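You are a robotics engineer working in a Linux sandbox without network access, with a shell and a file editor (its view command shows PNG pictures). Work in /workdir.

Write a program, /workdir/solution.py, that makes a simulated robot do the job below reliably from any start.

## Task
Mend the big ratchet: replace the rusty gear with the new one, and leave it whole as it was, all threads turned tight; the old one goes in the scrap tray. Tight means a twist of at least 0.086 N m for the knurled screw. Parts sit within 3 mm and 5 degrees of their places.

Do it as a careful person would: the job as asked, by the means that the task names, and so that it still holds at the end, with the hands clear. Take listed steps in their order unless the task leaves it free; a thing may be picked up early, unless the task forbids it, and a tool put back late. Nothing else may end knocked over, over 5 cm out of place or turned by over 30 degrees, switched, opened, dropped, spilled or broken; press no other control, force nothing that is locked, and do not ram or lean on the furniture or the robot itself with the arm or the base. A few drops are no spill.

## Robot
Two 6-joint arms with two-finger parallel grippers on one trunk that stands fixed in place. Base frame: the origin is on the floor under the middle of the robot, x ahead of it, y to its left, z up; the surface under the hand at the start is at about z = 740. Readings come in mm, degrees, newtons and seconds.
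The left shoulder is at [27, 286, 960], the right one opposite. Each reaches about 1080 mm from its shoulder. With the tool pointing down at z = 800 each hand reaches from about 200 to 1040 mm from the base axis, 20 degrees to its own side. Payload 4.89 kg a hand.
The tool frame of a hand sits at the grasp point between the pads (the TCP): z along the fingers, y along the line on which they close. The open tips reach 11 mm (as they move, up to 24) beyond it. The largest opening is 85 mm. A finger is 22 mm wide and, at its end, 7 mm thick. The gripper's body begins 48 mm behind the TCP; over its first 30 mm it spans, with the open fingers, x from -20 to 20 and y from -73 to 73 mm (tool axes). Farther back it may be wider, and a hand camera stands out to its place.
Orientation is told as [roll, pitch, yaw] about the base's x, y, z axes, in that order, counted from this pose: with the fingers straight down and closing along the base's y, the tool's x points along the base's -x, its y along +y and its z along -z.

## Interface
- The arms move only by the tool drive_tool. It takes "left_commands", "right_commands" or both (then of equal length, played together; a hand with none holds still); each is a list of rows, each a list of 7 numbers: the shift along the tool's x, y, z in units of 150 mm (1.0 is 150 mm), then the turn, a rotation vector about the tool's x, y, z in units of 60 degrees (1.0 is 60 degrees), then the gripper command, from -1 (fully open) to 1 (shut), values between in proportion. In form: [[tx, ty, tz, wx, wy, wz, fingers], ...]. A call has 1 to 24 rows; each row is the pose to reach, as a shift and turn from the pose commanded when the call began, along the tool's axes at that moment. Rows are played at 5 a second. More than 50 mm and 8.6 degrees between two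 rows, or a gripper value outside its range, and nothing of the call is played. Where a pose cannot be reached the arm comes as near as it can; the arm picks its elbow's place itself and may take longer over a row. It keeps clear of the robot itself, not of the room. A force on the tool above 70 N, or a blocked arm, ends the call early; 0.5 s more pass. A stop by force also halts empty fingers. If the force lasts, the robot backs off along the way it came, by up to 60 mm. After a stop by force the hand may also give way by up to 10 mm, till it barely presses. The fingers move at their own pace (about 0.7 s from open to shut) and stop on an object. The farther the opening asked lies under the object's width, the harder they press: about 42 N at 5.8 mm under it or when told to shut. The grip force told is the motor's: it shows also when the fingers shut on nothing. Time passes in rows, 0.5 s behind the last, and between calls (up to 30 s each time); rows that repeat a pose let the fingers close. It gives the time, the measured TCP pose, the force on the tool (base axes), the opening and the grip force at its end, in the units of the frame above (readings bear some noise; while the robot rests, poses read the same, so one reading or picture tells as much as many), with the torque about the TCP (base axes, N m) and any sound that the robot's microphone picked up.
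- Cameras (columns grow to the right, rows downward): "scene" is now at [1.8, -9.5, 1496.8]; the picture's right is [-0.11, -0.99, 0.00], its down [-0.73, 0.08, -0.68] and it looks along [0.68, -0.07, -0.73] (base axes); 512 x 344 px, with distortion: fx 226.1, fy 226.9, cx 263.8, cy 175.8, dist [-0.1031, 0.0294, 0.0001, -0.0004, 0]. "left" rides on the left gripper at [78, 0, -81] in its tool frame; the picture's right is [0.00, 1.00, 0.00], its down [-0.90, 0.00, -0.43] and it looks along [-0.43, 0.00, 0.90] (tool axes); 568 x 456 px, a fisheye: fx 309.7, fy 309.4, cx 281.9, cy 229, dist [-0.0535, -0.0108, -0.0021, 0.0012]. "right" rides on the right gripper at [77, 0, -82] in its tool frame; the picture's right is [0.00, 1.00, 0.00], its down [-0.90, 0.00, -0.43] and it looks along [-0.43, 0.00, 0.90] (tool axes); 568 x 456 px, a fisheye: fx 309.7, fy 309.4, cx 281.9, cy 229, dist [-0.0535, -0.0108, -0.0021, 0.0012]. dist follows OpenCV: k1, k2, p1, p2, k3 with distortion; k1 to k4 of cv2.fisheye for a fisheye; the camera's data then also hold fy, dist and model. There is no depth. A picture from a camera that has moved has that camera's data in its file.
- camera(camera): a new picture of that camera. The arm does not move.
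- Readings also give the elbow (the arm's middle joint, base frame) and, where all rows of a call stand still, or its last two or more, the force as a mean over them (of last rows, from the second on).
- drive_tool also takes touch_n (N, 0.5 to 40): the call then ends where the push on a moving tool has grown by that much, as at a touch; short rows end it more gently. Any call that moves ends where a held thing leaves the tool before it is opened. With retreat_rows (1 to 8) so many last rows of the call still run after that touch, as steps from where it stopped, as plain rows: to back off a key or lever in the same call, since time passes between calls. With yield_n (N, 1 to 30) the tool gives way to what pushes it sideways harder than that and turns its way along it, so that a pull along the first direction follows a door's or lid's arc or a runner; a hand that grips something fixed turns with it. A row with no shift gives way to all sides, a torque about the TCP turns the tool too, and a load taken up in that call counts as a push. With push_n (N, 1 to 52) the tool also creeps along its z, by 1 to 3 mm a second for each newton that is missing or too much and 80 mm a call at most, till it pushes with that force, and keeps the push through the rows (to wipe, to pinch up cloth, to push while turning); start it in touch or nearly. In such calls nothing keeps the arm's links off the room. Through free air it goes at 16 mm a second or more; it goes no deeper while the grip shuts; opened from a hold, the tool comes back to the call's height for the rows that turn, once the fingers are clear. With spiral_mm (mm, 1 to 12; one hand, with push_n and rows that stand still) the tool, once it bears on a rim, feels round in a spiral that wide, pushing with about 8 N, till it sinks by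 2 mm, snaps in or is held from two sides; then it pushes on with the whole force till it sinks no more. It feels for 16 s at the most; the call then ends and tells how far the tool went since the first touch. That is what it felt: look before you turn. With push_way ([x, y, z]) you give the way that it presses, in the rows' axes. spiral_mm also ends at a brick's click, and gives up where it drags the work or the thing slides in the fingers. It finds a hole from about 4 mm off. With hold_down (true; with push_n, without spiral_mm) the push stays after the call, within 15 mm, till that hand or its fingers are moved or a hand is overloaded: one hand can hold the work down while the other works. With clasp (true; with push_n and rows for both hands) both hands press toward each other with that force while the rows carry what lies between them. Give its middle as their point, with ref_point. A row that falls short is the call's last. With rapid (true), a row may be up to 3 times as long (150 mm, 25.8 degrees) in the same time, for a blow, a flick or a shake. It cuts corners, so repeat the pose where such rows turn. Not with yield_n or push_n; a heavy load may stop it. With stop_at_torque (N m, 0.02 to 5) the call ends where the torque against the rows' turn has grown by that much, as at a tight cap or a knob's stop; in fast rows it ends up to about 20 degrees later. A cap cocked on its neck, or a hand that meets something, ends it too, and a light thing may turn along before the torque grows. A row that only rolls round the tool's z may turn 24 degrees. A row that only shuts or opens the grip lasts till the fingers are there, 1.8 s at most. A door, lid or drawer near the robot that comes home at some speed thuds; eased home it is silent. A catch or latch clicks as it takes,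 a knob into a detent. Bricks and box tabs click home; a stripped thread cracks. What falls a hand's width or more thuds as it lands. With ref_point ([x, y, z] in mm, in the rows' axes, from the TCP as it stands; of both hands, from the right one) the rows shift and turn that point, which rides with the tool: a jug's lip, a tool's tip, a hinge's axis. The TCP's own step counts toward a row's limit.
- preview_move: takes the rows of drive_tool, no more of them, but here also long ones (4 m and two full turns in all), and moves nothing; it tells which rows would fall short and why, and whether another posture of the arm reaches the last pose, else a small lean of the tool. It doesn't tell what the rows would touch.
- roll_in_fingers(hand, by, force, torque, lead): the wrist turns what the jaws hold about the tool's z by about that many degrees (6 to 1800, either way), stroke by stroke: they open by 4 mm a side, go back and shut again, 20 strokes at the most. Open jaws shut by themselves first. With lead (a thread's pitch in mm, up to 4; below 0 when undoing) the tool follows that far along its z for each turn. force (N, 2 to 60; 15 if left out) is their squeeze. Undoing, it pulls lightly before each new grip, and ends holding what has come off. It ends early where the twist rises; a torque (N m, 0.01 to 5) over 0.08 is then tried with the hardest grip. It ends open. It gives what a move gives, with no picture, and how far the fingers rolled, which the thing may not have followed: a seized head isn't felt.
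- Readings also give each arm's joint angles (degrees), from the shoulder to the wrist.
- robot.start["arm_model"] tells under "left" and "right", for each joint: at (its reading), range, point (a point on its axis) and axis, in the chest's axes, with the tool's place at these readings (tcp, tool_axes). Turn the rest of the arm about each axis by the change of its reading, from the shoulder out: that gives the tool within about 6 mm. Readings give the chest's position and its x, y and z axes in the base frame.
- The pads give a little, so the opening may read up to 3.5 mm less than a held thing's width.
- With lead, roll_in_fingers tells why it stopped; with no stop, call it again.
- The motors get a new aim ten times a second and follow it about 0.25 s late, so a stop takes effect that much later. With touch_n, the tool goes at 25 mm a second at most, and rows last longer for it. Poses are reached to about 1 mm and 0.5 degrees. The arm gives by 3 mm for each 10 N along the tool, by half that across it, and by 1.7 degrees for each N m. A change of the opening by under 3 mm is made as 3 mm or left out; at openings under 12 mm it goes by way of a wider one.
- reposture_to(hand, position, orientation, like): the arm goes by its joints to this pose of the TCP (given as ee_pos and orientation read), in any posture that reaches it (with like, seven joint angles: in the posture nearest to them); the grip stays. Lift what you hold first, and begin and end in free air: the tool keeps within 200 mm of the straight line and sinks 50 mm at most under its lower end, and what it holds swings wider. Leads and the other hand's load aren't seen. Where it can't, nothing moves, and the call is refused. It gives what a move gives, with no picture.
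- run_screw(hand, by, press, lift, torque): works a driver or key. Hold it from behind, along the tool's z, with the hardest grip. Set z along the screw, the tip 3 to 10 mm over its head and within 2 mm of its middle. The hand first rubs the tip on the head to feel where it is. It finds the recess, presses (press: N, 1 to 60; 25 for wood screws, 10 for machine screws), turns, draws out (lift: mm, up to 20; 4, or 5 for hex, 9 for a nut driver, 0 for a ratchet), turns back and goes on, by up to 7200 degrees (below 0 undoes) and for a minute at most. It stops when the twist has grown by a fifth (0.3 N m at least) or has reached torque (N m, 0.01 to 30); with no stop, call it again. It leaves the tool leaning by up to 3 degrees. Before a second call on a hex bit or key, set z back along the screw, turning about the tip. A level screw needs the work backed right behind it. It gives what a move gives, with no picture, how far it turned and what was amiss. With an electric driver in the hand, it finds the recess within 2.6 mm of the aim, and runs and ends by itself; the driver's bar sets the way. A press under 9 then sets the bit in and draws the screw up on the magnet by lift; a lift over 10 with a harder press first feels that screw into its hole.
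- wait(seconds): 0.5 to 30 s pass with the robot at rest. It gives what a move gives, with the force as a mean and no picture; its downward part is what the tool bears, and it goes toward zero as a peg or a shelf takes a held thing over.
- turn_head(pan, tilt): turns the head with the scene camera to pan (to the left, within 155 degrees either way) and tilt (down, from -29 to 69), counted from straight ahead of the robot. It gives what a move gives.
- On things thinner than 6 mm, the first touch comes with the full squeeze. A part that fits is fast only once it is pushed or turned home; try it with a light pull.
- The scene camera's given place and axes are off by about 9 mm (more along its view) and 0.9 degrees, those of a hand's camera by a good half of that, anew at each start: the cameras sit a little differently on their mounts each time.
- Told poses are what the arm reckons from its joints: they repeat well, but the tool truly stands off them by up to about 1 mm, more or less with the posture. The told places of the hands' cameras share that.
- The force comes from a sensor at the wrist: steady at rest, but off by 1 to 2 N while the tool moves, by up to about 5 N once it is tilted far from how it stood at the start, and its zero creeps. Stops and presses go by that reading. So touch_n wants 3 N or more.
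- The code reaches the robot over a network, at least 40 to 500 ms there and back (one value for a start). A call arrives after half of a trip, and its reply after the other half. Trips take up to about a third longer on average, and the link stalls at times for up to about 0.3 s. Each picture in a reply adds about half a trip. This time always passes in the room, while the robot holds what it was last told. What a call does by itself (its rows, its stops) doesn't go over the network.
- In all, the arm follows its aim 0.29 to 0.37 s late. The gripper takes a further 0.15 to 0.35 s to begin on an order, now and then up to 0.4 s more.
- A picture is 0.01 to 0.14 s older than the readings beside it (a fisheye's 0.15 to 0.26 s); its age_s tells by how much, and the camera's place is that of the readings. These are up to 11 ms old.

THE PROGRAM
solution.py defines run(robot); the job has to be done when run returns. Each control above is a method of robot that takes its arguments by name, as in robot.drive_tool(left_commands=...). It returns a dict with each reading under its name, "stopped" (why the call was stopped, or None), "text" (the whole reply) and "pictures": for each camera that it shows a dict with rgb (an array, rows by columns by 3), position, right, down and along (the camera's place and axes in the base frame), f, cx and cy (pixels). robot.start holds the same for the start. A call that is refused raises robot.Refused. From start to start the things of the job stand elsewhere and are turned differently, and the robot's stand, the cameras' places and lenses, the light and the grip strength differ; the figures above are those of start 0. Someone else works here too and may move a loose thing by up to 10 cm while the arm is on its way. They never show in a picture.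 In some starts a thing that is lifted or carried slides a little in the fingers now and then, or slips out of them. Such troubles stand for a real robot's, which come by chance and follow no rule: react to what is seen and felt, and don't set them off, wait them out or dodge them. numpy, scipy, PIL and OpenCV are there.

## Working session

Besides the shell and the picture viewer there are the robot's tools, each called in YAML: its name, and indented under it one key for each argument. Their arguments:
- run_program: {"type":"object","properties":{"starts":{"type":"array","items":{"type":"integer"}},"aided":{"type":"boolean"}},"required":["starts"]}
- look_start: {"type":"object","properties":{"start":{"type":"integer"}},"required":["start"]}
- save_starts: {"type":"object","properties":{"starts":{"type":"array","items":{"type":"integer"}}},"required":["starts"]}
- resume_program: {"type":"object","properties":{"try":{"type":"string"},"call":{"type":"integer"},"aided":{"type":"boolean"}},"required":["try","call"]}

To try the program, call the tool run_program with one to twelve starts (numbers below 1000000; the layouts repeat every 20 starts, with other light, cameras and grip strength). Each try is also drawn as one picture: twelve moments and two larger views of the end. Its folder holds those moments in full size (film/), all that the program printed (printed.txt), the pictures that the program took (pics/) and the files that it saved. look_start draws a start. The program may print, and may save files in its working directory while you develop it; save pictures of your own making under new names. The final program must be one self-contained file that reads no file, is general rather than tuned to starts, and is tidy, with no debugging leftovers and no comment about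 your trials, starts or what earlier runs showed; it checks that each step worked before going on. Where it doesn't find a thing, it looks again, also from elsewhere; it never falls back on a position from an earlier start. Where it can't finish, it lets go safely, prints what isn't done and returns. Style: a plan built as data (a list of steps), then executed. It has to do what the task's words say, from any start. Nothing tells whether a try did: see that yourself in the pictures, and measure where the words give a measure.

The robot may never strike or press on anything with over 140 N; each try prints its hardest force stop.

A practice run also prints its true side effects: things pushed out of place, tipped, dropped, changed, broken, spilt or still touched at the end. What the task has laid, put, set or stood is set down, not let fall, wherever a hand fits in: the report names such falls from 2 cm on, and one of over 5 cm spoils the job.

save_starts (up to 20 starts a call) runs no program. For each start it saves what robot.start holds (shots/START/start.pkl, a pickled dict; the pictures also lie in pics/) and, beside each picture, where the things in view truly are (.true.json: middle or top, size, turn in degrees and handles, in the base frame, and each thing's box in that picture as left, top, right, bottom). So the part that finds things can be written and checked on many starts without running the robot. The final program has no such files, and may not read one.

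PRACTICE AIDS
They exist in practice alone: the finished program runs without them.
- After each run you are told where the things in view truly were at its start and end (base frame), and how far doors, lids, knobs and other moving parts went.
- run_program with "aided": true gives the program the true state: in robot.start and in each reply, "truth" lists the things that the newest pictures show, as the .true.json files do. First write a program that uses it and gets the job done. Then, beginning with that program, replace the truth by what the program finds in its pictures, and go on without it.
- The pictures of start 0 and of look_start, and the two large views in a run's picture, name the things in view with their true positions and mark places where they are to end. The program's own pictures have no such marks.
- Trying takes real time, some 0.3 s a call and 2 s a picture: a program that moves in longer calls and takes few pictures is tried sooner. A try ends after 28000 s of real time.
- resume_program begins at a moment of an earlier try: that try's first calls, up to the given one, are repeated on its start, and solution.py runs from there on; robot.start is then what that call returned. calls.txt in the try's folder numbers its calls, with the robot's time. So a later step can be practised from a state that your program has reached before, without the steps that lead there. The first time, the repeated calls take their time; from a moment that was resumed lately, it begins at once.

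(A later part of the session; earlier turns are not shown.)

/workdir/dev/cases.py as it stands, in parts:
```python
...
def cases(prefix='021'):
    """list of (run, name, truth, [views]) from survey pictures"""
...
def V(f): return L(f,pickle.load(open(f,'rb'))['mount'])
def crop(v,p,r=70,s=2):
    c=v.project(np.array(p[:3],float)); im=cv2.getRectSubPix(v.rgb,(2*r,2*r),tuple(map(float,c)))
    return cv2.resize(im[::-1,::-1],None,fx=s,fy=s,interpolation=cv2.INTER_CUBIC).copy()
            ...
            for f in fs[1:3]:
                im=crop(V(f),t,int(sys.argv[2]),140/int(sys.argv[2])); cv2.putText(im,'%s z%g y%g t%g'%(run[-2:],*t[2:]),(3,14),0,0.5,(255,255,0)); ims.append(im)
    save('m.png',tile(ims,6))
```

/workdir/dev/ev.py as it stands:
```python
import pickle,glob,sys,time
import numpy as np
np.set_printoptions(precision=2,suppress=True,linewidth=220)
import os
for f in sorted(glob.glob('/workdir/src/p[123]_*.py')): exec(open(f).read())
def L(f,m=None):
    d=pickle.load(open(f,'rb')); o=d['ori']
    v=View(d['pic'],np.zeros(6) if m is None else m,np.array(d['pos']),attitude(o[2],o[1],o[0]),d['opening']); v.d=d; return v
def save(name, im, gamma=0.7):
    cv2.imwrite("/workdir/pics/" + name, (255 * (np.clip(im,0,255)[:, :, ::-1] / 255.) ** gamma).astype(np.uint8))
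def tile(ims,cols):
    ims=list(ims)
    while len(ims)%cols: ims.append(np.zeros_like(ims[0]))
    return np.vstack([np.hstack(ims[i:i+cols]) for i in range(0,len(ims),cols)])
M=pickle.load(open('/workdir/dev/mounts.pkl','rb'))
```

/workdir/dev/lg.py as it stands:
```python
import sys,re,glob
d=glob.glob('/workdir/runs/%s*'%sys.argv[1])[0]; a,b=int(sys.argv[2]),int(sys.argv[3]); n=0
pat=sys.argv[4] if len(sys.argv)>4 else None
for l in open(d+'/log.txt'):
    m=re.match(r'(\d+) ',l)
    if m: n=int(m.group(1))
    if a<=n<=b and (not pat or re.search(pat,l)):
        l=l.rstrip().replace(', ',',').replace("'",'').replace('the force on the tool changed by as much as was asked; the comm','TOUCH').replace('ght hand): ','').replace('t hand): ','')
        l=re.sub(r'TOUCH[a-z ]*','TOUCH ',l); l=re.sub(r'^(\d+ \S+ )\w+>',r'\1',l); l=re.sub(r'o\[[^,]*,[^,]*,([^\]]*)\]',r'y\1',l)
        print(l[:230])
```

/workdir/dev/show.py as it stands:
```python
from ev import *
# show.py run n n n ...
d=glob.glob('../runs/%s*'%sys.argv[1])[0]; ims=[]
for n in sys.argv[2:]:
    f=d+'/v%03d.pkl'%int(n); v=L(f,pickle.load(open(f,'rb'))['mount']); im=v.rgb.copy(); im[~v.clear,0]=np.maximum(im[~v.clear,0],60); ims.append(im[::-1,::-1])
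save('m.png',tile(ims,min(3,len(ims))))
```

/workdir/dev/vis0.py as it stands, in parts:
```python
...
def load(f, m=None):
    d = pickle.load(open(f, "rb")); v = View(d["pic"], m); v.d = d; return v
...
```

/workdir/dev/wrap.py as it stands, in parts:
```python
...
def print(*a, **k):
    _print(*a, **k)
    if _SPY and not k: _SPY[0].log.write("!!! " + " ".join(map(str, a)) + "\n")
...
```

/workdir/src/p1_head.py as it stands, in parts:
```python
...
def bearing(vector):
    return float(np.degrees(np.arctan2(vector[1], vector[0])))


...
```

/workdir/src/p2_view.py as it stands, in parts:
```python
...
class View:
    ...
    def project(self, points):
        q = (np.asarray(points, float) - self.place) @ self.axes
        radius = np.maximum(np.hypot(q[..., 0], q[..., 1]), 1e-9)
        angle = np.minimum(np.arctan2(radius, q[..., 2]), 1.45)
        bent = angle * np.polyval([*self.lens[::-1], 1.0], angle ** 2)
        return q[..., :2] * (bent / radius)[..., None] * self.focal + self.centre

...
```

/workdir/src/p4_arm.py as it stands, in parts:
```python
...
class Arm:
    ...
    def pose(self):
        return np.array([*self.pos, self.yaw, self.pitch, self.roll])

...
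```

```bash
cd /workdir; python3 dev/lg.py 023_start65 205 260 | cut -c1-200; grep -h "lay_cover>set_grip" runs/023_*/log.txt | grep take_off | sed 's/.*op5/op5/' | cut -c1-200
```

```text
205 371.6 inspect_gear r 5 p[640.6,-247.3,860.0] y-30.1 F[0.2,-0.7,-0.4] T0.01 op85.3/0.0
207 372.9 inspect_gear r camera p[640.6,-247.4,859.9] y-30.1 F[0.2,-0.1,-0.5] T0.02 op85.3/0.0
208 374.9 inspect_gear r 3 p[641.1,-246.3,859.8] y29.7 F[-0.2,-0.1,-0.3] T0.01 op85.3/0.1
210 376.2 inspect_gear r camera p[641.1,-246.3,859.9] y29.6 F[-0.3,-0.3,-0.4] T0.02 op85.3/0.0
      fit fit_in_space n76: 642.41 -254.07 yaw -1.18 z 795.2 score 0.39
211 378.9 take_gear>grip_square>set_grip r 1 p[641.1,-246.3,859.9] y29.6 F[-0.4,-0.2,-0.4] T0.01 op40.3/0.0
212 380.7 take_gear>grip_square r 4 p[642.1,-254.8,830.1] y-1.1 F[0.4,0.2,-0.3] T0.01 op40.3/0.0
214 382.0 take_gear>grip_square r camera p[642.0,-254.8,830.1] y-1.0 F[0.2,0.2,-0.1] T0.01 op40.3/0.1
      fit grip_square n76: 640.39 -254.37 yaw -2.25 z 795.2 score 0.38
215 383.5 take_gear>grip_square>reach_down r 1 p[642.1,-253.8,824.8] y-1.0 F[0.2,0.6,0.1] T0.01 op40.3/0.2
216 385.1 take_gear>grip_square>reach_down r 5{touch_n: 8.0} p[642.4,-253.6,816.3] y-1.1 F[-0.4,0.6,1.4] T0.0 op40.3/0.1  (rithe force on the tool changed by as much as was asked; the
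!!! Trying to fit the new gear: the fingers met something on their way down
217 386.5 rise r 2 p[641.8,-253.9,874.5] y-1.1 F[0.8,0.3,-0.6] T-0.01 op40.3/0.1
218 388.4 inspect_gear>set_grip r 1 p[641.8,-253.9,874.8] y-1.1 F[0.6,0.3,-0.4] T-0.01 op84.8/0.0
219 389.8 inspect_gear>peer r 2 p[677.7,-253.6,885.2] y-0.2 F[0.1,-0.1,0.0] T-0.01 op84.8/0.1
221 391.0 inspect_gear>peer r camera p[677.8,-253.7,885.3] y-0.2 F[0.1,-0.5,-0.1] T-0.01 op84.8/0.1
222 393.4 inspect_gear r 5 p[639.2,-245.4,860.8] y-30.0 F[0.2,-0.2,0.0] T-0.01 op84.8/0.0
224 394.6 inspect_gear r camera p[639.2,-245.3,860.8] y-29.9 F[0.2,-0.1,-0.1] T0.0 op84.8/0.0
225 396.6 inspect_gear r 3 p[639.1,-245.1,859.4] y29.9 F[0.2,-0.1,-0.2] T0.0 op84.8/0.1
227 397.8 inspect_gear r camera p[639.1,-245.2,859.4] y29.8 F[0.2,0.3,0.0] T-0.01 op84.8/0.0
      fit fit_in_space n76: 642.75 -254.23 yaw -2.66 z 794.3 score 0.39
228 400.8 take_gear>grip_square>set_grip r 1 p[639.1,-245.2,859.4] y29.8 F[0.1,-0.1,0.2] T-0.01 op39.7/0.1
229 402.7 take_gear>grip_square r 5 p[643.2,-254.8,829.5] y-2.8 F[-0.5,0.2,0.0] T0.01 op39.7/0.2
231 403.9 take_gear>grip_square r camera p[643.2,-254.5,829.4] y-2.7 F[-0.1,0.1,0.0] T0.01 op39.7/0.1
      fit grip_square n76: 640.65 -254.53 yaw -2.66 z 794.3 score 0.37
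232 405.6 take_gear>grip_square>reach_down r 1 p[642.2,-254.8,824.6] y-2.7 F[0.2,-0.1,0.1] T0.0 op39.7/0.1
233 407.2 take_gear>grip_square>reach_down r 6{touch_n: 8.0} p[643.2,-254.0,816.2] y-2.7 F[0.0,-0.5,0.6] T0.01 op39.7/0.6  (rithe force on the tool changed by as much as was asked; the
!!! Trying to fit the new gear: the fingers met something on their way down
234 408.6 rise r 2 p[642.3,-253.9,874.8] y-2.7 F[-0.1,-0.3,-1.4] T0.0 op39.7/0.1
235 410.5 inspect_gear>set_grip r 1 p[642.5,-253.8,875.0] y-2.7 F[-0.1,-0.2,-1.3] T0.0 op85.3/0.0
236 411.9 inspect_gear>peer r 2 p[678.1,-254.9,885.0] y0.0 F[0.1,-0.4,-0.3] T-0.02 op85.3/0.0
238 413.1 inspect_gear>peer r camera p[678.1,-254.9,884.8] y0.0 F[0.3,-0.2,-0.2] T-0.02 op85.3/0.0
239 415.4 inspect_gear r 5 p[640.1,-244.9,860.5] y-29.9 F[0.2,0.0,0.6] T-0.01 op85.3/0.0
241 416.7 inspect_gear r camera p[640.1,-245.0,860.5] y-29.9 F[0.3,0.0,0.3] T-0.01 op85.3/0.1
242 418.8 inspect_gear r 4 p[640.3,-245.2,858.7] y29.8 F[0.3,0.2,0.1] T0.02 op85.3/0.0
244 420.0 inspect_gear r camera p[640.3,-245.2,858.7] y29.7 F[0.1,0.3,0.2] T0.01 op85.3/0.0
      fit fit_in_space n76: 642.90 -254.47 yaw -0.30 z 794.1 score 0.39
245 422.8 take_gear>grip_square>set_grip r 1 p[640.3,-245.2,858.7] y29.7 F[0.0,0.3,0.0] T0.01 op40.3/0.1
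246 424.5 take_gear>grip_square r 4 p[643.3,-253.8,829.4] y-0.2 F[-0.4,0.3,-0.2] T0.01 op40.3/0.0
248 425.7 take_gear>grip_square r camera p[643.3,-253.7,829.4] y-0.2 F[-0.3,0.1,-0.1] T0.01 op40.3/0.0
      fit grip_square n76: 641.17 -254.32 yaw -1.72 z 794.1 score 0.37
249 427.3 take_gear>grip_square>reach_down r 1 p[643.4,-254.9,824.1] y-0.2 F[-0.2,0.2,-0.6] T0.01 op40.3/0.0
250 428.9 take_gear>grip_square>reach_down r 5{touch_n: 8.0} p[643.8,-254.9,816.1] y-0.2 F[-0.3,0.2,0.3] T0.01 op40.3/0.1  (rithe force on the tool changed by as much as was asked; the
!!! Trying to fit the new gear: the fingers met something on their way down
251 430.2 rise r 2 p[642.2,-255.2,874.9] y-0.2 F[0.0,-0.3,-0.9] T-0.01 op40.3/0.0
252 432.6 inspect_gear>set_grip r 1 p[642.4,-255.1,875.1] y-0.2 F[0.0,0.0,-1.0] T-0.01 op85.3/0.0
253 434.0 inspect_gear>peer r 2 p[677.9,-254.3,884.5] y-0.1 F[-0.2,0.4,-0.2] T0.01 op85.3/0.0
255 435.3 inspect_gear>peer r camera p[677.9,-254.4,884.8] y-0.1 F[-0.2,0.0,0.0] T-0.01 op85.3/0.0
256 437.8 inspect_gear r 5 p[643.3,-253.9,860.1] y-30.1 F[-0.1,0.0,-1.0] T0.01 op85.3/0.0
258 439.1 inspect_gear r camera p[643.2,-254.0,860.1] y-30.0 F[0.1,-0.1,-1.0] T0.01 op85.3/0.0
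259 441.0 inspect_gear r 3 p[642.9,-254.9,860.0] y29.8 F[0.0,0.2,0.3] T0.0 op85.3/0.2
op52.0/0.0  [cover 730 -220 800 y-90 t3] [screw1 730 -236 800 y5 t3] [screw2 730 -273 802 y6 t3]
op51.9/0.0  [cover 680 -169 800 y-90 t3] [screw1 680 -185 800 y24 t3] [screw2 680 -222 802 y6 t3]
op51.9/0.0  [cover 730 -120 800 y-90 t3] [screw1 730 -136 800 y6 t3] [screw2 730 -172 802 y6 t3]
op52.1/0.0  [cover 630 -121 800 y-90 t3] [screw1 630 -137 800 y5 t3] [screw2 630 -173 802 y66 t3]
op51.8/0.0  [cover 629 -170 800 y-90 t3] [screw1 630 -186 800 y5 t3] [screw2 629 -223 802 y24 t3]
op51.8/0.0  [cover 730 -71 800 y-90 t3] [screw1 729 -87 800 y2 t3] [screw2 729 -124 802 y-175 t3]
op52.1/0.1  [cover 730 -121 800 y-90 t3] [screw1 729 -137 800 y5 t3] [screw2 730 -174 802 y30 t3]
op51.9/0.0  [cover 731 -121 800 y-90 t3] [screw1 731 -136 800 y5 t3] [screw2 731 -173 802 y157 t3]
```

```bash
cd /workdir; ls runs/023_start65/v*.pkl | tr '\n' ' ' | sed 's/runs\/023_start65\///g'; python3 dev/lg.py 023_start65 195 205 | cut -c1-150; cd dev; python3 show.py 023_start65 201 204 207
```

```text
v004.pkl v007.pkl v010.pkl v013.pkl v016.pkl v019.pkl v022.pkl v025.pkl v028.pkl v032.pkl v035.pkl v037.pkl v131.pkl v134.pkl v148.pkl v151.pkl v155.pkl v158.pkl v161.pkl v164.pkl v167.pkl v170.pkl v173.pkl v176.pkl v179.pkl v182.pkl v186.pkl v197.pkl v201.pkl v204.pkl v207.pkl v210.pkl v214.pkl v221.pkl v224.pkl v227.pkl v231.pkl v238.pkl v241.pkl v244.pkl v248.pkl v255.pkl v258.pkl v261.pkl v265.pkl v270.pkl v273.pkl v276.pkl v280.pkl 195 357.4 lies_in_tray>look_at_tray>peer l 5 p[727.2,235.2,939.5] y0.0 F[1.6,-0.1,0.3] T0.0 op40.3/0.0
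197 358.6 lies_in_tray>look_at_tray>peer l camera p[727.3,235.3,940.0] y0.0 F[1.2,0.5,0.4] T0.03 op40.3/0.1
198 361.5 scrap_old_gear l 7 p[518.9,430.9,1000.0] y0.1 F[0.0,-0.1,0.4] T-0.01 op40.3/0.0
199 364.2 fit_new_gear r 9 p[590.9,-60.1,998.1] y-0.2 F[0.4,0.0,-0.3] T0.01 op85.3/0.1
201 365.5 fit_new_gear r camera p[590.9,-60.3,998.3] y-0.2 F[0.7,-0.3,-0.3] T0.0 op85.3/0.0
202 368.1 inspect_gear>peer r 6 p[670.0,-249.8,885.1] y-0.2 F[0.3,0.5,-0.1] T0.03 op85.3/0.1
204 369.3 inspect_gear>peer r camera p[670.0,-249.8,885.0] y-0.2 F[0.3,0.4,0.0] T0.02 op85.3/0.0
205 371.6 inspect_gear r 5 p[640.6,-247.3,860.0] y-30.1 F[0.2,-0.7,-0.4] T0.01 op85.3/0.0
```

View /workdir/pics/m.png

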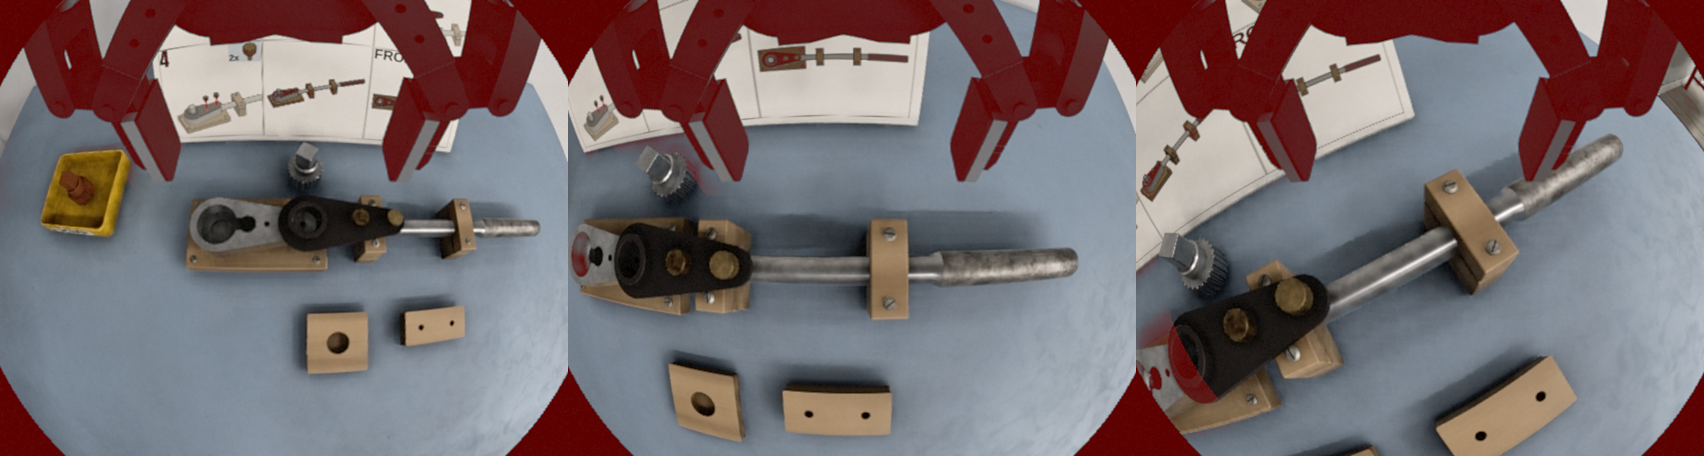

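```bash
cd /workdir/dev; cat > e13.py <<'E'
from cases import *
cs=cases('021'); pickle.dump(cs,open('cs021.pkl','wb'))
ims=[]
for run,n,t,fs,kn in cs:
    print(run,n,t)
    if n=='new gear':
        for f in fs[1:3]:
            im=crop(V(f),t,100,1.4); cv2.putText(im,'%s z%g y%g t%g'%(run[-2:],*t[2:]),(3,14),0,0.5,(255,255,0)); ims.append(im)
save('m.png',tile(ims,6))
E
python3 e13.py
```

```text
021_start40 ratchet cover (730.0, -195.0, 799.0, -90.0, 2)
021_start40 screw1 (730.0, -212.0, 799.0, 6.0, 2)
021_start40 screw2 (729.0, -249.0, 806.0, 62.0, 0)
021_start40 rusty gear (693.0, 123.0, 773.0, -120.0, 70)
021_start40 new gear (551.0, -166.0, 760.0, 28.0, 104)
021_start41 ratchet cover (680.0, -144.0, 799.0, -90.0, 2)
021_start41 screw1 (680.0, -160.0, 799.0, 0.0, 2)
021_start41 screw2 (680.0, -197.0, 806.0, 5.0, 0)
021_start41 rusty gear (680.0, -40.0, 794.0, -87.0, 0)
021_start41 new gear (750.0, -40.0, 771.0, 90.0, 0)
021_start42 ratchet cover (729.0, -74.0, 797.0, -89.0, 0)
021_start42 screw1 (664.0, -89.0, 749.0, -104.0, 90)
021_start42 screw2 (653.0, -270.0, 747.0, 110.0, 67)
021_start42 rusty gear (809.0, 212.0, 766.0, 131.0, 90)
021_start42 new gear (598.0, -70.0, 762.0, -87.0, 89)
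021_start44 ratchet cover (680.0, -145.0, 799.0, -90.0, 2)
021_start44 screw1 (680.0, -161.0, 799.0, 5.0, 2)
021_start44 screw2 (680.0, -199.0, 806.0, 3.0, 0)
021_start44 rusty gear (698.0, 117.0, 775.0, -89.0, 0)
021_start44 new gear (694.0, -43.0, 801.0, 85.0, 70)
021_start46 ratchet cover (631.0, 25.0, 797.0, -90.0, 0)
021_start46 screw1 (631.0, -43.0, 807.0, -11.0, 173)
021_start46 screw2 (559.0, -105.0, 749.0, 127.0, 90)
021_start46 rusty gear (647.0, 285.0, 764.0, 35.0, 104)
021_start46 new gear (701.0, 68.0, 771.0, -96.0, 0)
021_start47 ratchet cover (630.0, -18.0, 801.0, -89.0, 8)
021_start47 screw1 (630.0, -34.0, 799.0, 13.0, 19)
021_start47 screw2 (627.0, -154.0, 792.0, 26.0, 67)
021_start47 rusty gear (630.0, 60.0, 794.0, -90.0, 0)
021_start47 new gear (396.0, 106.0, 759.0, -63.0, 108)
021_start48 ratchet cover (730.0, -95.0, 799.0, -90.0, 2)
021_start48 screw1 (730.0, -110.0, 799.0, 8.0, 2)
021_start48 screw2 (730.0, -148.0, 806.0, 26.0, 0)
021_start48 rusty gear (732.0, 86.0, 760.0, 46.0, 100)
021_start48 new gear (573.0, -31.0, 771.0, -34.0, 0)
021_start52 ratchet cover (733.0, -91.0, 799.0, -91.0, 2)
021_start52 screw1 (733.0, -106.0, 799.0, 4.0, 2)
021_start52 screw2 (726.0, -171.0, 798.0, -19.0, 121)
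021_start52 rusty gear (730.0, 10.0, 794.0, -90.0, 0)
021_start52 new gear (478.0, -38.0, 771.0, -171.0, 0)
021_start54 ratchet cover (680.0, 5.0, 799.0, -90.0, 2)
021_start54 screw1 (680.0, -11.0, 799.0, 5.0, 2)
021_start54 screw2 (680.0, -48.0, 806.0, 5.0, 0)
021_start54 rusty gear (650.0, 171.0, 760.0, 99.0, 104)
021_start54 new gear (756.0, 62.0, 771.0, 51.0, 0)
021_start55 ratchet cover (780.0, -145.0, 799.0, -90.0, 2)
021_start55 screw1 (780.0, -160.0, 799.0, 10.0, 2)
021_start55 screw2 (780.0, -198.0, 806.0, 4.0, 0)
021_start55 rusty gear (644.0, 6.0, 775.0, -89.0, 0)
021_start55 new gear (721.0, -56.0, 773.0, -85.0, 27)
021_start57 ratchet cover (780.0, -159.0, 813.0, -90.0, 19)
021_start57 screw1 (780.0, -177.0, 808.0, 6.0, 40)
021_start57 screw2 (777.0, -222.0, 795.0, -6.0, 101)
021_start57 new gear (656.0, -108.0, 759.0, 167.0, 108)
021_start58 ratchet cover (730.0, -71.0, 797.0, -89.0, 0)
021_start58 screw1 (659.0, -157.0, 749.0, -118.0, 90)
021_start58 screw2 (731.0, -203.0, 792.0, -113.0, 67)
021_start58 rusty gear (688.0, 173.0, 763.0, 33.0, 104)
021_start58 new gear (801.0, 6.0, 771.0, 52.0, 0)
```

View /workdir/pics/m.png

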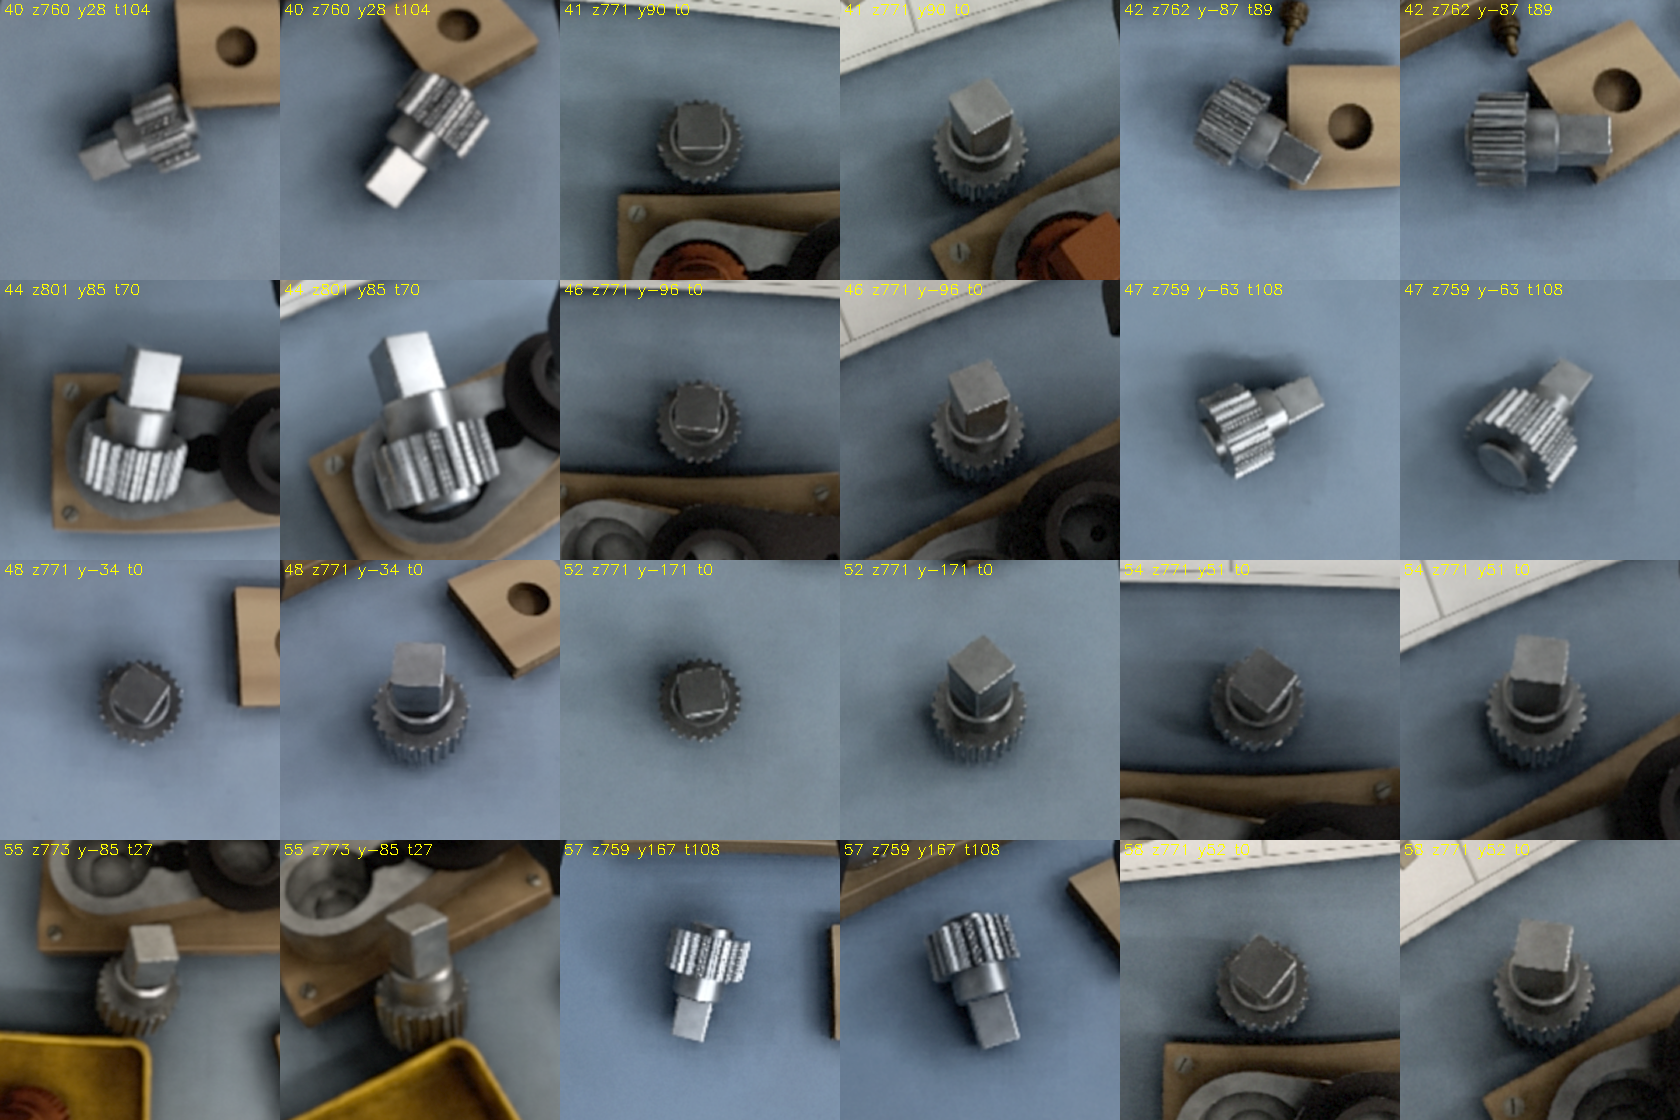

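```bash
cd /workdir/dev; cat > fit0.py <<'E'
from cases import *
GEAR=[(0,3,12),(3,26.5,20.3),(26.5,42,13.5),(42,63,11)]
SCREW=[(0,11,2.5),(11,15,5),(15,25,8.35)]
def ramp(x,a,b): return np.clip((x-a)/(b-a),0,1)
def pix(v):
    q=np.log((v.smooth+4)/(v.table_colour+4))
    light=q.mean(-1); q=cv2.GaussianBlur(q,(0,0),1.0)
    return light,q[...,0]-q[...,1],q[...,1]-q[...,2]
def evidence(v,kind):
    light,red,yellow=pix(v)
    if kind=='rust': e=ramp(red,0.45,0.75)*ramp(yellow-1.4*red,0.1,-0.2)
    if kind=='brass': e=ramp(yellow,0.48,0.62)*ramp(red,0.75,0.6)*ramp(yellow,1.3,1.0)
    if kind=='steel':
        g=np.sqrt(np.exp(light)); fine=g-cv2.GaussianBlur(g,(0,0),2.0)
        tex=cv2.medianBlur(np.abs(fine).astype(np.float32),5); tex=cv2.GaussianBlur(tex,(0,0),1.5)
        e=np.maximum(ramp(red+yellow,0.06,0.2)*ramp(light,-2.2,-1.5),ramp(tex,0.012,0.03))*ramp(red+yellow,0.75,0.55)
    return np.where(v.clear,e-0.5,0).astype(np.float32)
KIND={'new gear':('steel',GEAR),'rusty gear':('rust',GEAR),'screw1':('brass',SCREW),'screw2':('brass',SCREW)}
if __name__=='__main__':
    cs=pickle.load(open('cs021.pkl','rb')); ims=[]
    for run,n,t,fs,kn in cs:
        if sys.argv[1] in n and (t[4]>3 or n=='new gear'):
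            for f in fs[2:3]:
                v=V(f); r=int(sys.argv[2]); ims.append(crop(v,t,r,120/r))
                e=evidence(v,KIND[n][0]); v.rgb=np.dstack([(e+.5)*255]*3).astype(np.uint8); ims.append(crop(v,t,r,120/r))
    save('m.png',tile(ims,8),1.0)
E
python3 fit0.py new 110
```

```text
(no output)
```

View /workdir/pics/m.png

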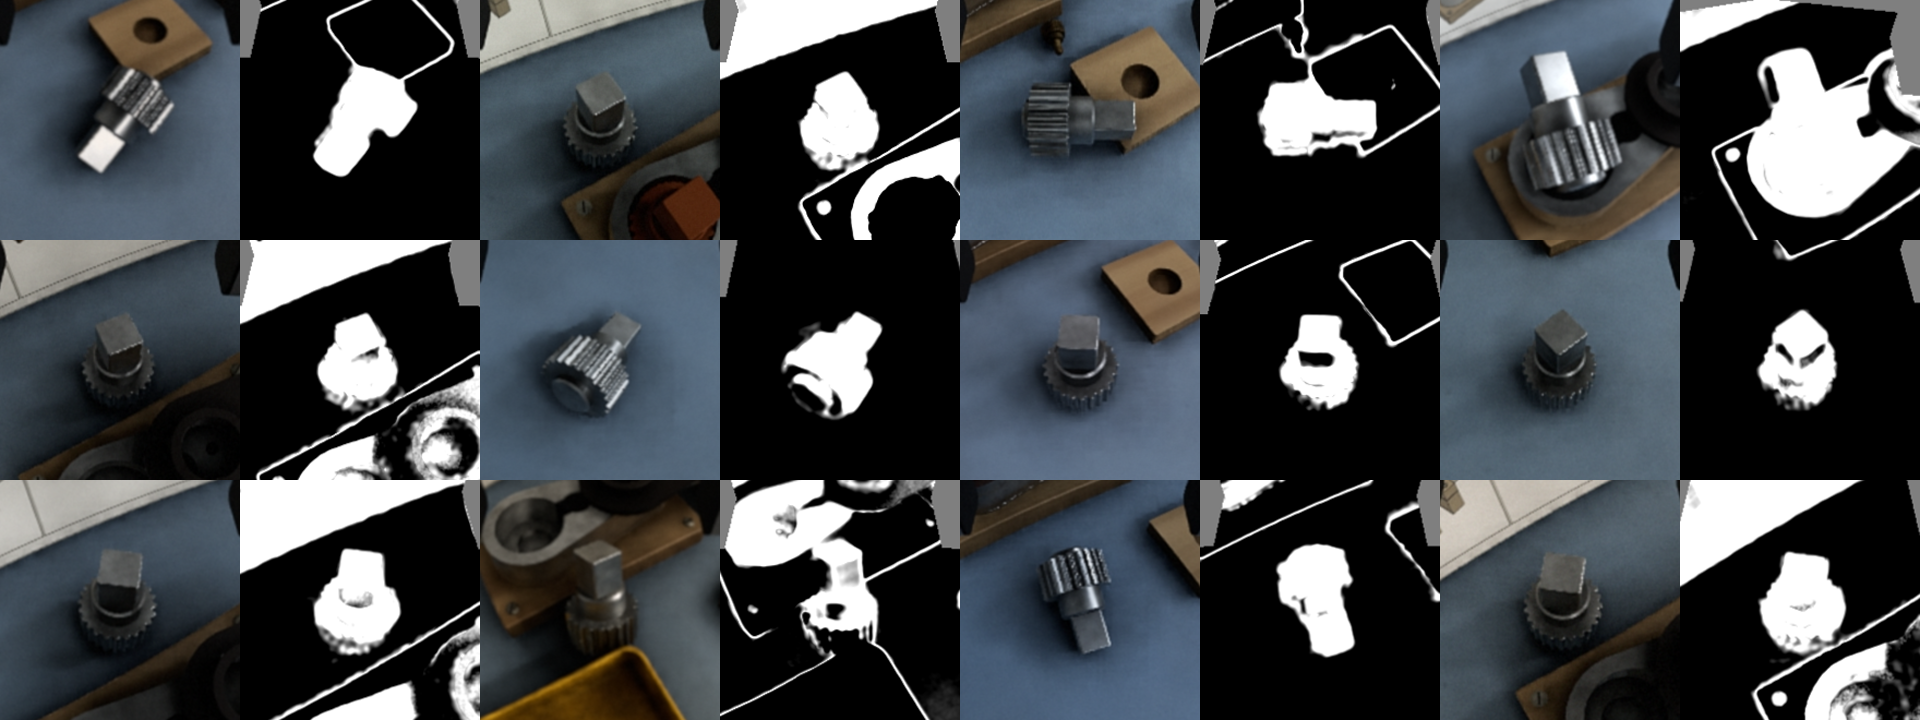

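```bash
cd /workdir/dev; cat > fit1.py <<'E'
from fit0 import *
def rings(shape,poses,n=12):
    axis=poses[:,3:]/np.linalg.norm(poses[:,3:],axis=1,keepdims=True)
    u=np.cross(axis,(0.6,0.48,0.64)); u/=np.linalg.norm(u,axis=1,keepdims=True)
    frame=np.stack([u,np.cross(axis,u),axis],1)
    a=np.arange(n)*2*np.pi/n; mid=shape[-1][1]/2
    local=np.array([[(1.02*r*np.cos(t),1.02*r*np.sin(t),h-mid) for h in (lo,hi) for t in a] for lo,hi,r in shape])
    return poses[:,None,None,:3]+np.einsum('spk,nkj->nspj',local,frame)
def edges(v):
    g=np.sqrt(v.smooth/v.table_colour)
    m=np.sqrt((cv2.Sobel(g,-1,1,0)**2+cv2.Sobel(g,-1,0,1)**2).mean(-1))/8
    return (m/(m+0.03)*v.clear).astype(np.float32)
def fit_solid(views,kind,shape,guess,reach,rise,WE=0.0,seed=0):
    rng=np.random.default_rng(seed); L=shape[-1][1]; crops=[]
    for v in views:
        e=evidence(v,kind); g=edges(v); c=v.project(guess); half=(L*0.75+reach)*v.focal[0]/np.linalg.norm(guess-v.place)
        k=50/half*1.3
        M=np.array([[k,0,65-k*c[0]],[0,k,65-k*c[1]]])
        blur=lambda im: cv2.warpAffine(cv2.GaussianBlur(im,(0,0),0.4/k),M,(130,130))
        crops.append((v,M,blur(e),blur(g)))
    def score(poses):
        R=rings(shape,poses); out=np.zeros(len(poses))
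        for v,M,e,g in crops:
            P=((v.project(R)@M[:,:2].T+M[:,2])*16).astype(np.int32)
            for i,p in enumerate(P):
                m=np.zeros((130,130),np.uint8)
                for s in p: cv2.fillConvexPoly(m,cv2.convexHull(s),1,8,4)
                out[i]+=cv2.mean(e,m)[0]-cv2.mean(e,cv2.dilate(m,K7)-m)[0]
                if WE: out[i]+=WE*cv2.mean(g,m-cv2.erode(m,K3))[0]
        return out/len(views)
    poses=np.hstack([guess+rng.uniform(-1,1,(2500,3))*(reach,reach,rise),rng.normal(size=(2500,3))])
    poses[:,3:]/=np.linalg.norm(poses[:,3:],axis=1,keepdims=True)
    sc=score(poses)
    for spread,keep in zip(np.geomspace(0.3,0.015,12),np.geomspace(80,4,12).astype(int)):
        b=np.argsort(-sc)[:keep]; poses,sc=poses[b],sc[b]
        new=poses[np.arange(320)%keep]+rng.normal(size=(320,6))*spread*np.repeat([L/3,1],3)
        new[:,3:]/=np.linalg.norm(new[:,3:],axis=1,keepdims=True)
        poses,sc=np.vstack([poses,new]),np.append(sc,score(new))
    return poses[sc.argmax()],sc.max()
K7=cv2.getStructuringElement(cv2.MORPH_ELLIPSE,(7,7)); K3=cv2.getStructuringElement(cv2.MORPH_CROSS,(3,3))
def draw(v,shape,pose,r):
    im=cv2.resize(v.rgb,None,fx=2,fy=2,interpolation=cv2.INTER_CUBIC)
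    for s in v.project(rings(shape,pose[None],24))[0]: cv2.polylines(im,[cv2.convexHull(((s*2+.5)*16).astype(np.int32))],True,(0,255,0),1,cv2.LINE_AA,4)
    c=v.project(pose[:3])*2
    return cv2.resize(cv2.getRectSubPix(im,(4*r,4*r),tuple(map(float,c)))[::-1,::-1],(240,240),interpolation=cv2.INTER_AREA)
def job(a):
    (run,n,t,fs,kn),WE=a; cv2.setNumThreads(1)
    kind,shape=KIND[n]; vs=[V(f) for f in fs[1:]]; t0=time.time(); rng=np.random.default_rng(1)
    g=np.array([*(np.array(t[:2])+rng.normal(0,3,2)),780.])
    p,s=fit_solid(vs,kind,shape,g,15 if kind!='brass' else 12,30 if kind!='brass' else 36,WE)
    return '%s %-10s t%3d: d %s tilt %4.0f (%+4.0f) head %4.0f score %.2f  %.1fs'%(run[-2:],n,t[4],p[:3]-t[:3],np.degrees(np.arccos(p[5])),np.degrees(np.arccos(p[5]))-t[4],bearing(p[3:5]),s,time.time()-t0),[draw(v,shape,p,75 if kind!='brass' else 40) for v in vs[:2]]
if __name__=='__main__':
    from multiprocessing import Pool
    np.set_printoptions(precision=1,formatter={'float':lambda x:'%5.1f'%x})
    cs=[c for c in pickle.load(open('cs021.pkl','rb')) if sys.argv[1] in c[1] and c[1] in KIND and (c[2][4]>3 or 'new' in c[1])]
    res=Pool(os.cpu_count()).map(job,[(c,float(sys.argv[2])) for c in cs])
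    for r in res: print(r[0])
    save('m.png',tile(sum((r[1] for r in res),[]),8))
E
nproc; python3 fit1.py rusty 0; python3 fit1.py new 0; python3 fit1.py new 1; python3 fit1.py screw 0
```

```text
2
40 rusty gear t 70: d [  0.6   1.8  -2.8] tilt   59 ( -11) head   71 score 0.78  1.1s
42 rusty gear t 90: d [  0.1   1.5  -1.1] tilt   93 (  +3) head   38 score 0.81  1.1s
46 rusty gear t104: d [  1.4   1.5  -0.6] tilt  100 (  -4) head  110 score 0.74  1.1s
48 rusty gear t100: d [  1.3  -1.7  -3.2] tilt   91 (  -9) head  -66 score 0.86  1.1s
54 rusty gear t104: d [ -0.9  -1.4   4.3] tilt  106 (  +2) head -162 score 0.79  1.1s
58 rusty gear t104: d [  0.5   0.4  -0.3] tilt  110 (  +6) head  117 score 0.76  1.1s
40 new gear   t104: d [ -3.6   1.4   5.7] tilt  113 (  +9) head  109 score 0.68  1.1s
41 new gear   t  0: d [ -3.0   5.3  -8.6] tilt  163 (+163) head   93 score 0.68  1.1s
42 new gear   t 89: d [ -0.9   0.6   3.9] tilt   78 ( -11) head -126 score 0.72  1.1s
44 new gear   t 70: d [  0.5   3.3   3.0] tilt   57 ( -13) head  -33 score 0.45  1.1s
46 new gear   t  0: d [ -3.5  -2.4  -9.3] tilt  171 (+171) head  -94 score 0.71  1.1s
47 new gear   t108: d [ -0.2  -2.9   5.0] tilt  111 (  +3) head  -58 score 0.71  1.1s
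48 new gear   t  0: d [ -0.9  -0.4   3.9] tilt    3 (  +3) head -161 score 0.76  1.1s
52 new gear   t  0: d [  0.3  -0.7   5.0] tilt    2 (  +2) head -172 score 0.75  1.1s
54 new gear   t  0: d [ -2.0   1.2   7.8] tilt    2 (  +2) head  -31 score 0.75  1.1s
55 new gear   t 27: d [ -6.8  -2.5  -0.5] tilt  147 (+120) head -160 score 0.50  1.1s
57 new gear   t108: d [ -4.1  -1.1   8.5] tilt  114 (  +6) head  163 score 0.73  1.1s
58 new gear   t  0: d [ -3.4   4.1  -8.9] tilt  161 (+161) head   79 score 0.67  1.1s
40 new gear   t104: d [ -1.3   0.9   1.0] tilt  114 ( +10) head  110 score 1.19  1.4s
41 new gear   t  0: d [ -0.1   0.1   3.5] tilt    2 (  +2) head   23 score 1.13  1.4s
42 new gear   t 89: d [ -0.8   0.2   2.3] tilt   82 (  -7) head -123 score 1.22  1.4s
44 new gear   t 70: d [  1.3   3.2  -0.6] tilt   56 ( -14) head  -33 score 0.93  1.4s
46 new gear   t  0: d [ -0.1   1.0   3.4] tilt    2 (  +2) head   25 score 1.17  1.4s
47 new gear   t108: d [  1.1  -1.5  -0.2] tilt  111 (  +3) head  -61 score 1.14  1.4s
48 new gear   t  0: d [ -0.6   0.1   1.8] tilt    2 (  +2) head  171 score 1.24  1.4s
52 new gear   t  0: d [  0.3  -0.4   2.8] tilt    4 (  +4) head -172 score 1.25  1.4s
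54 new gear   t  0: d [ -0.8   0.9   3.7] tilt    0 (  +0) head -113 score 1.21  1.4s
55 new gear   t 27: d [  0.1  -1.0   1.6] tilt   29 (  +2) head  -26 score 1.10  1.4s
57 new gear   t108: d [ -2.5   0.3   2.1] tilt  109 (  +1) head  165 score 1.21  1.4s
58 new gear   t  0: d [ -2.9   4.3 -10.4] tilt  163 (+163) head   82 score 1.09  1.4s
42 screw1     t 90: d [  1.6   0.6  -3.1] tilt   73 ( -17) head  -18 score 0.49  1.0s
42 screw2     t 67: d [ -3.4  -2.5   4.0] tilt  172 (+105) head  -24 score 0.66  1.0s
46 screw1     t173: d [ -0.1  -0.4   0.6] tilt  176 (  +3) head  -28 score 0.45  1.0s
46 screw2     t 90: d [  0.9   0.8  -3.5] tilt   82 (  -8) head   38 score 0.69  1.0s
47 screw1     t 19: d [ -0.8  -1.9  12.3] tilt  163 (+144) head  -19 score 0.74  1.0s
47 screw2     t 67: d [  0.9  -0.3  -2.5] tilt   76 (  +9) head   83 score 0.70  1.0s
52 screw2     t121: d [ -0.3  -5.7   0.4] tilt  161 ( +40) head   -6 score 0.56  1.0s
57 screw1     t 40: d [  4.0  -5.4  -5.1] tilt   19 ( -21) head  177 score 0.62  1.0s
57 screw2     t101: d [ -0.6  -0.3   2.1] tilt   99 (  -2) head  -91 score 0.73  1.0s
58 screw1     t 90: d [  0.8  -0.6  -5.0] tilt   80 ( -10) head  -32 score 0.52  1.0s
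58 screw2     t 67: d [  0.3  -0.7  -3.2] tilt   71 (  +4) head   83 score 0.73  1.0s
```

View /workdir/pics/m.png

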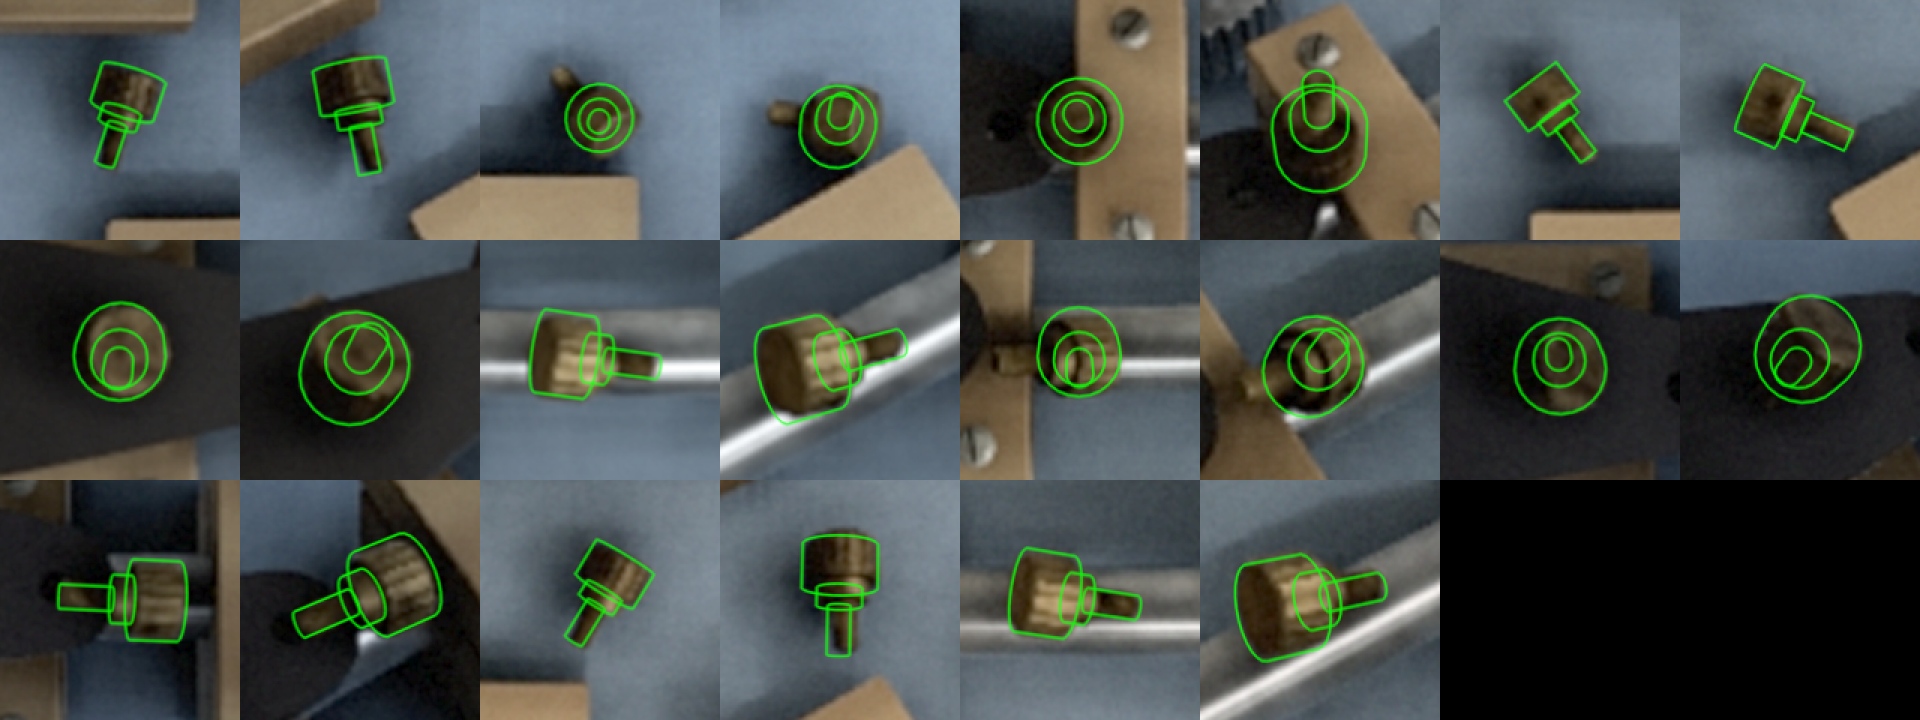

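```bash
cd /workdir/dev; python3 - <<'E'
import re
s=open('fit0.py').read()
s=s.replace("if kind=='brass': e=ramp(yellow,0.48,0.62)*ramp(red,0.75,0.6)*ramp(yellow,1.3,1.0)","if kind=='brass': e=ramp(yellow,0.3+0.22*ramp(light,-1.6,-0.6),0.5+0.1*ramp(light,-1.6,-0.6))*ramp(red,0.75,0.6)*ramp(yellow,1.3,1.0)")
open('fit0.py','w').write(s)
E
python3 fit0.py screw 60
```

```text
(no output)
```

View /workdir/pics/m.png

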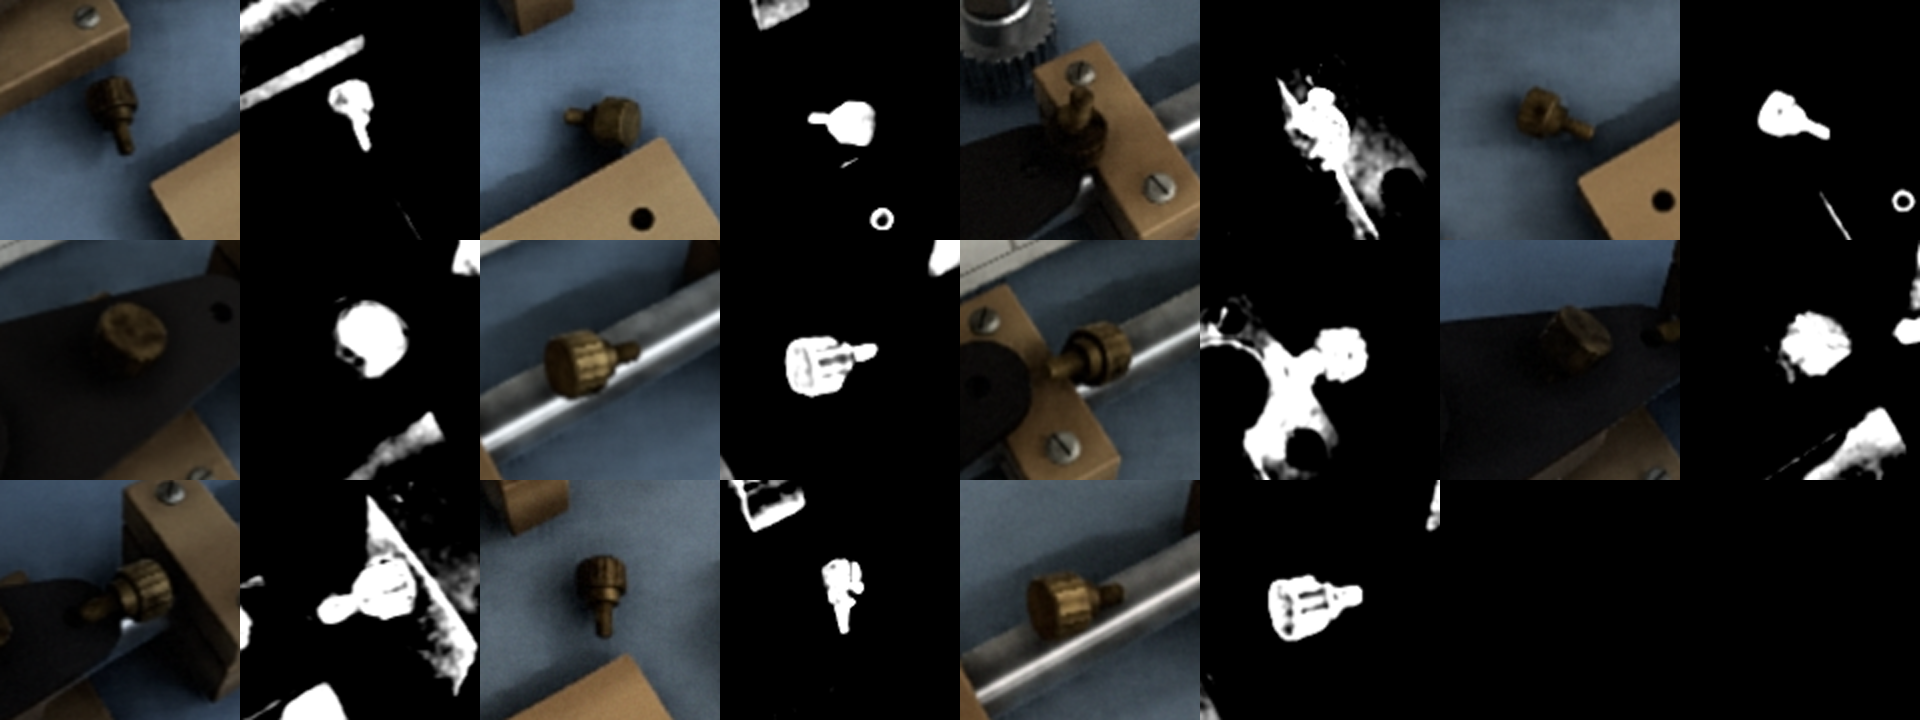

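```bash
cd /workdir/dev; python3 - <<'E'
s=open('fit0.py').read()
import re
s=re.sub(r"if kind=='brass': e=.*","if kind=='brass': e=ramp(yellow-1.25*red,0.0,0.12)*ramp(yellow,0.28,0.45)*ramp(yellow,1.3,1.0)",s)
open('fit0.py','w').write(s)
E
python3 fit0.py screw 60
```

```text
(no output)
```

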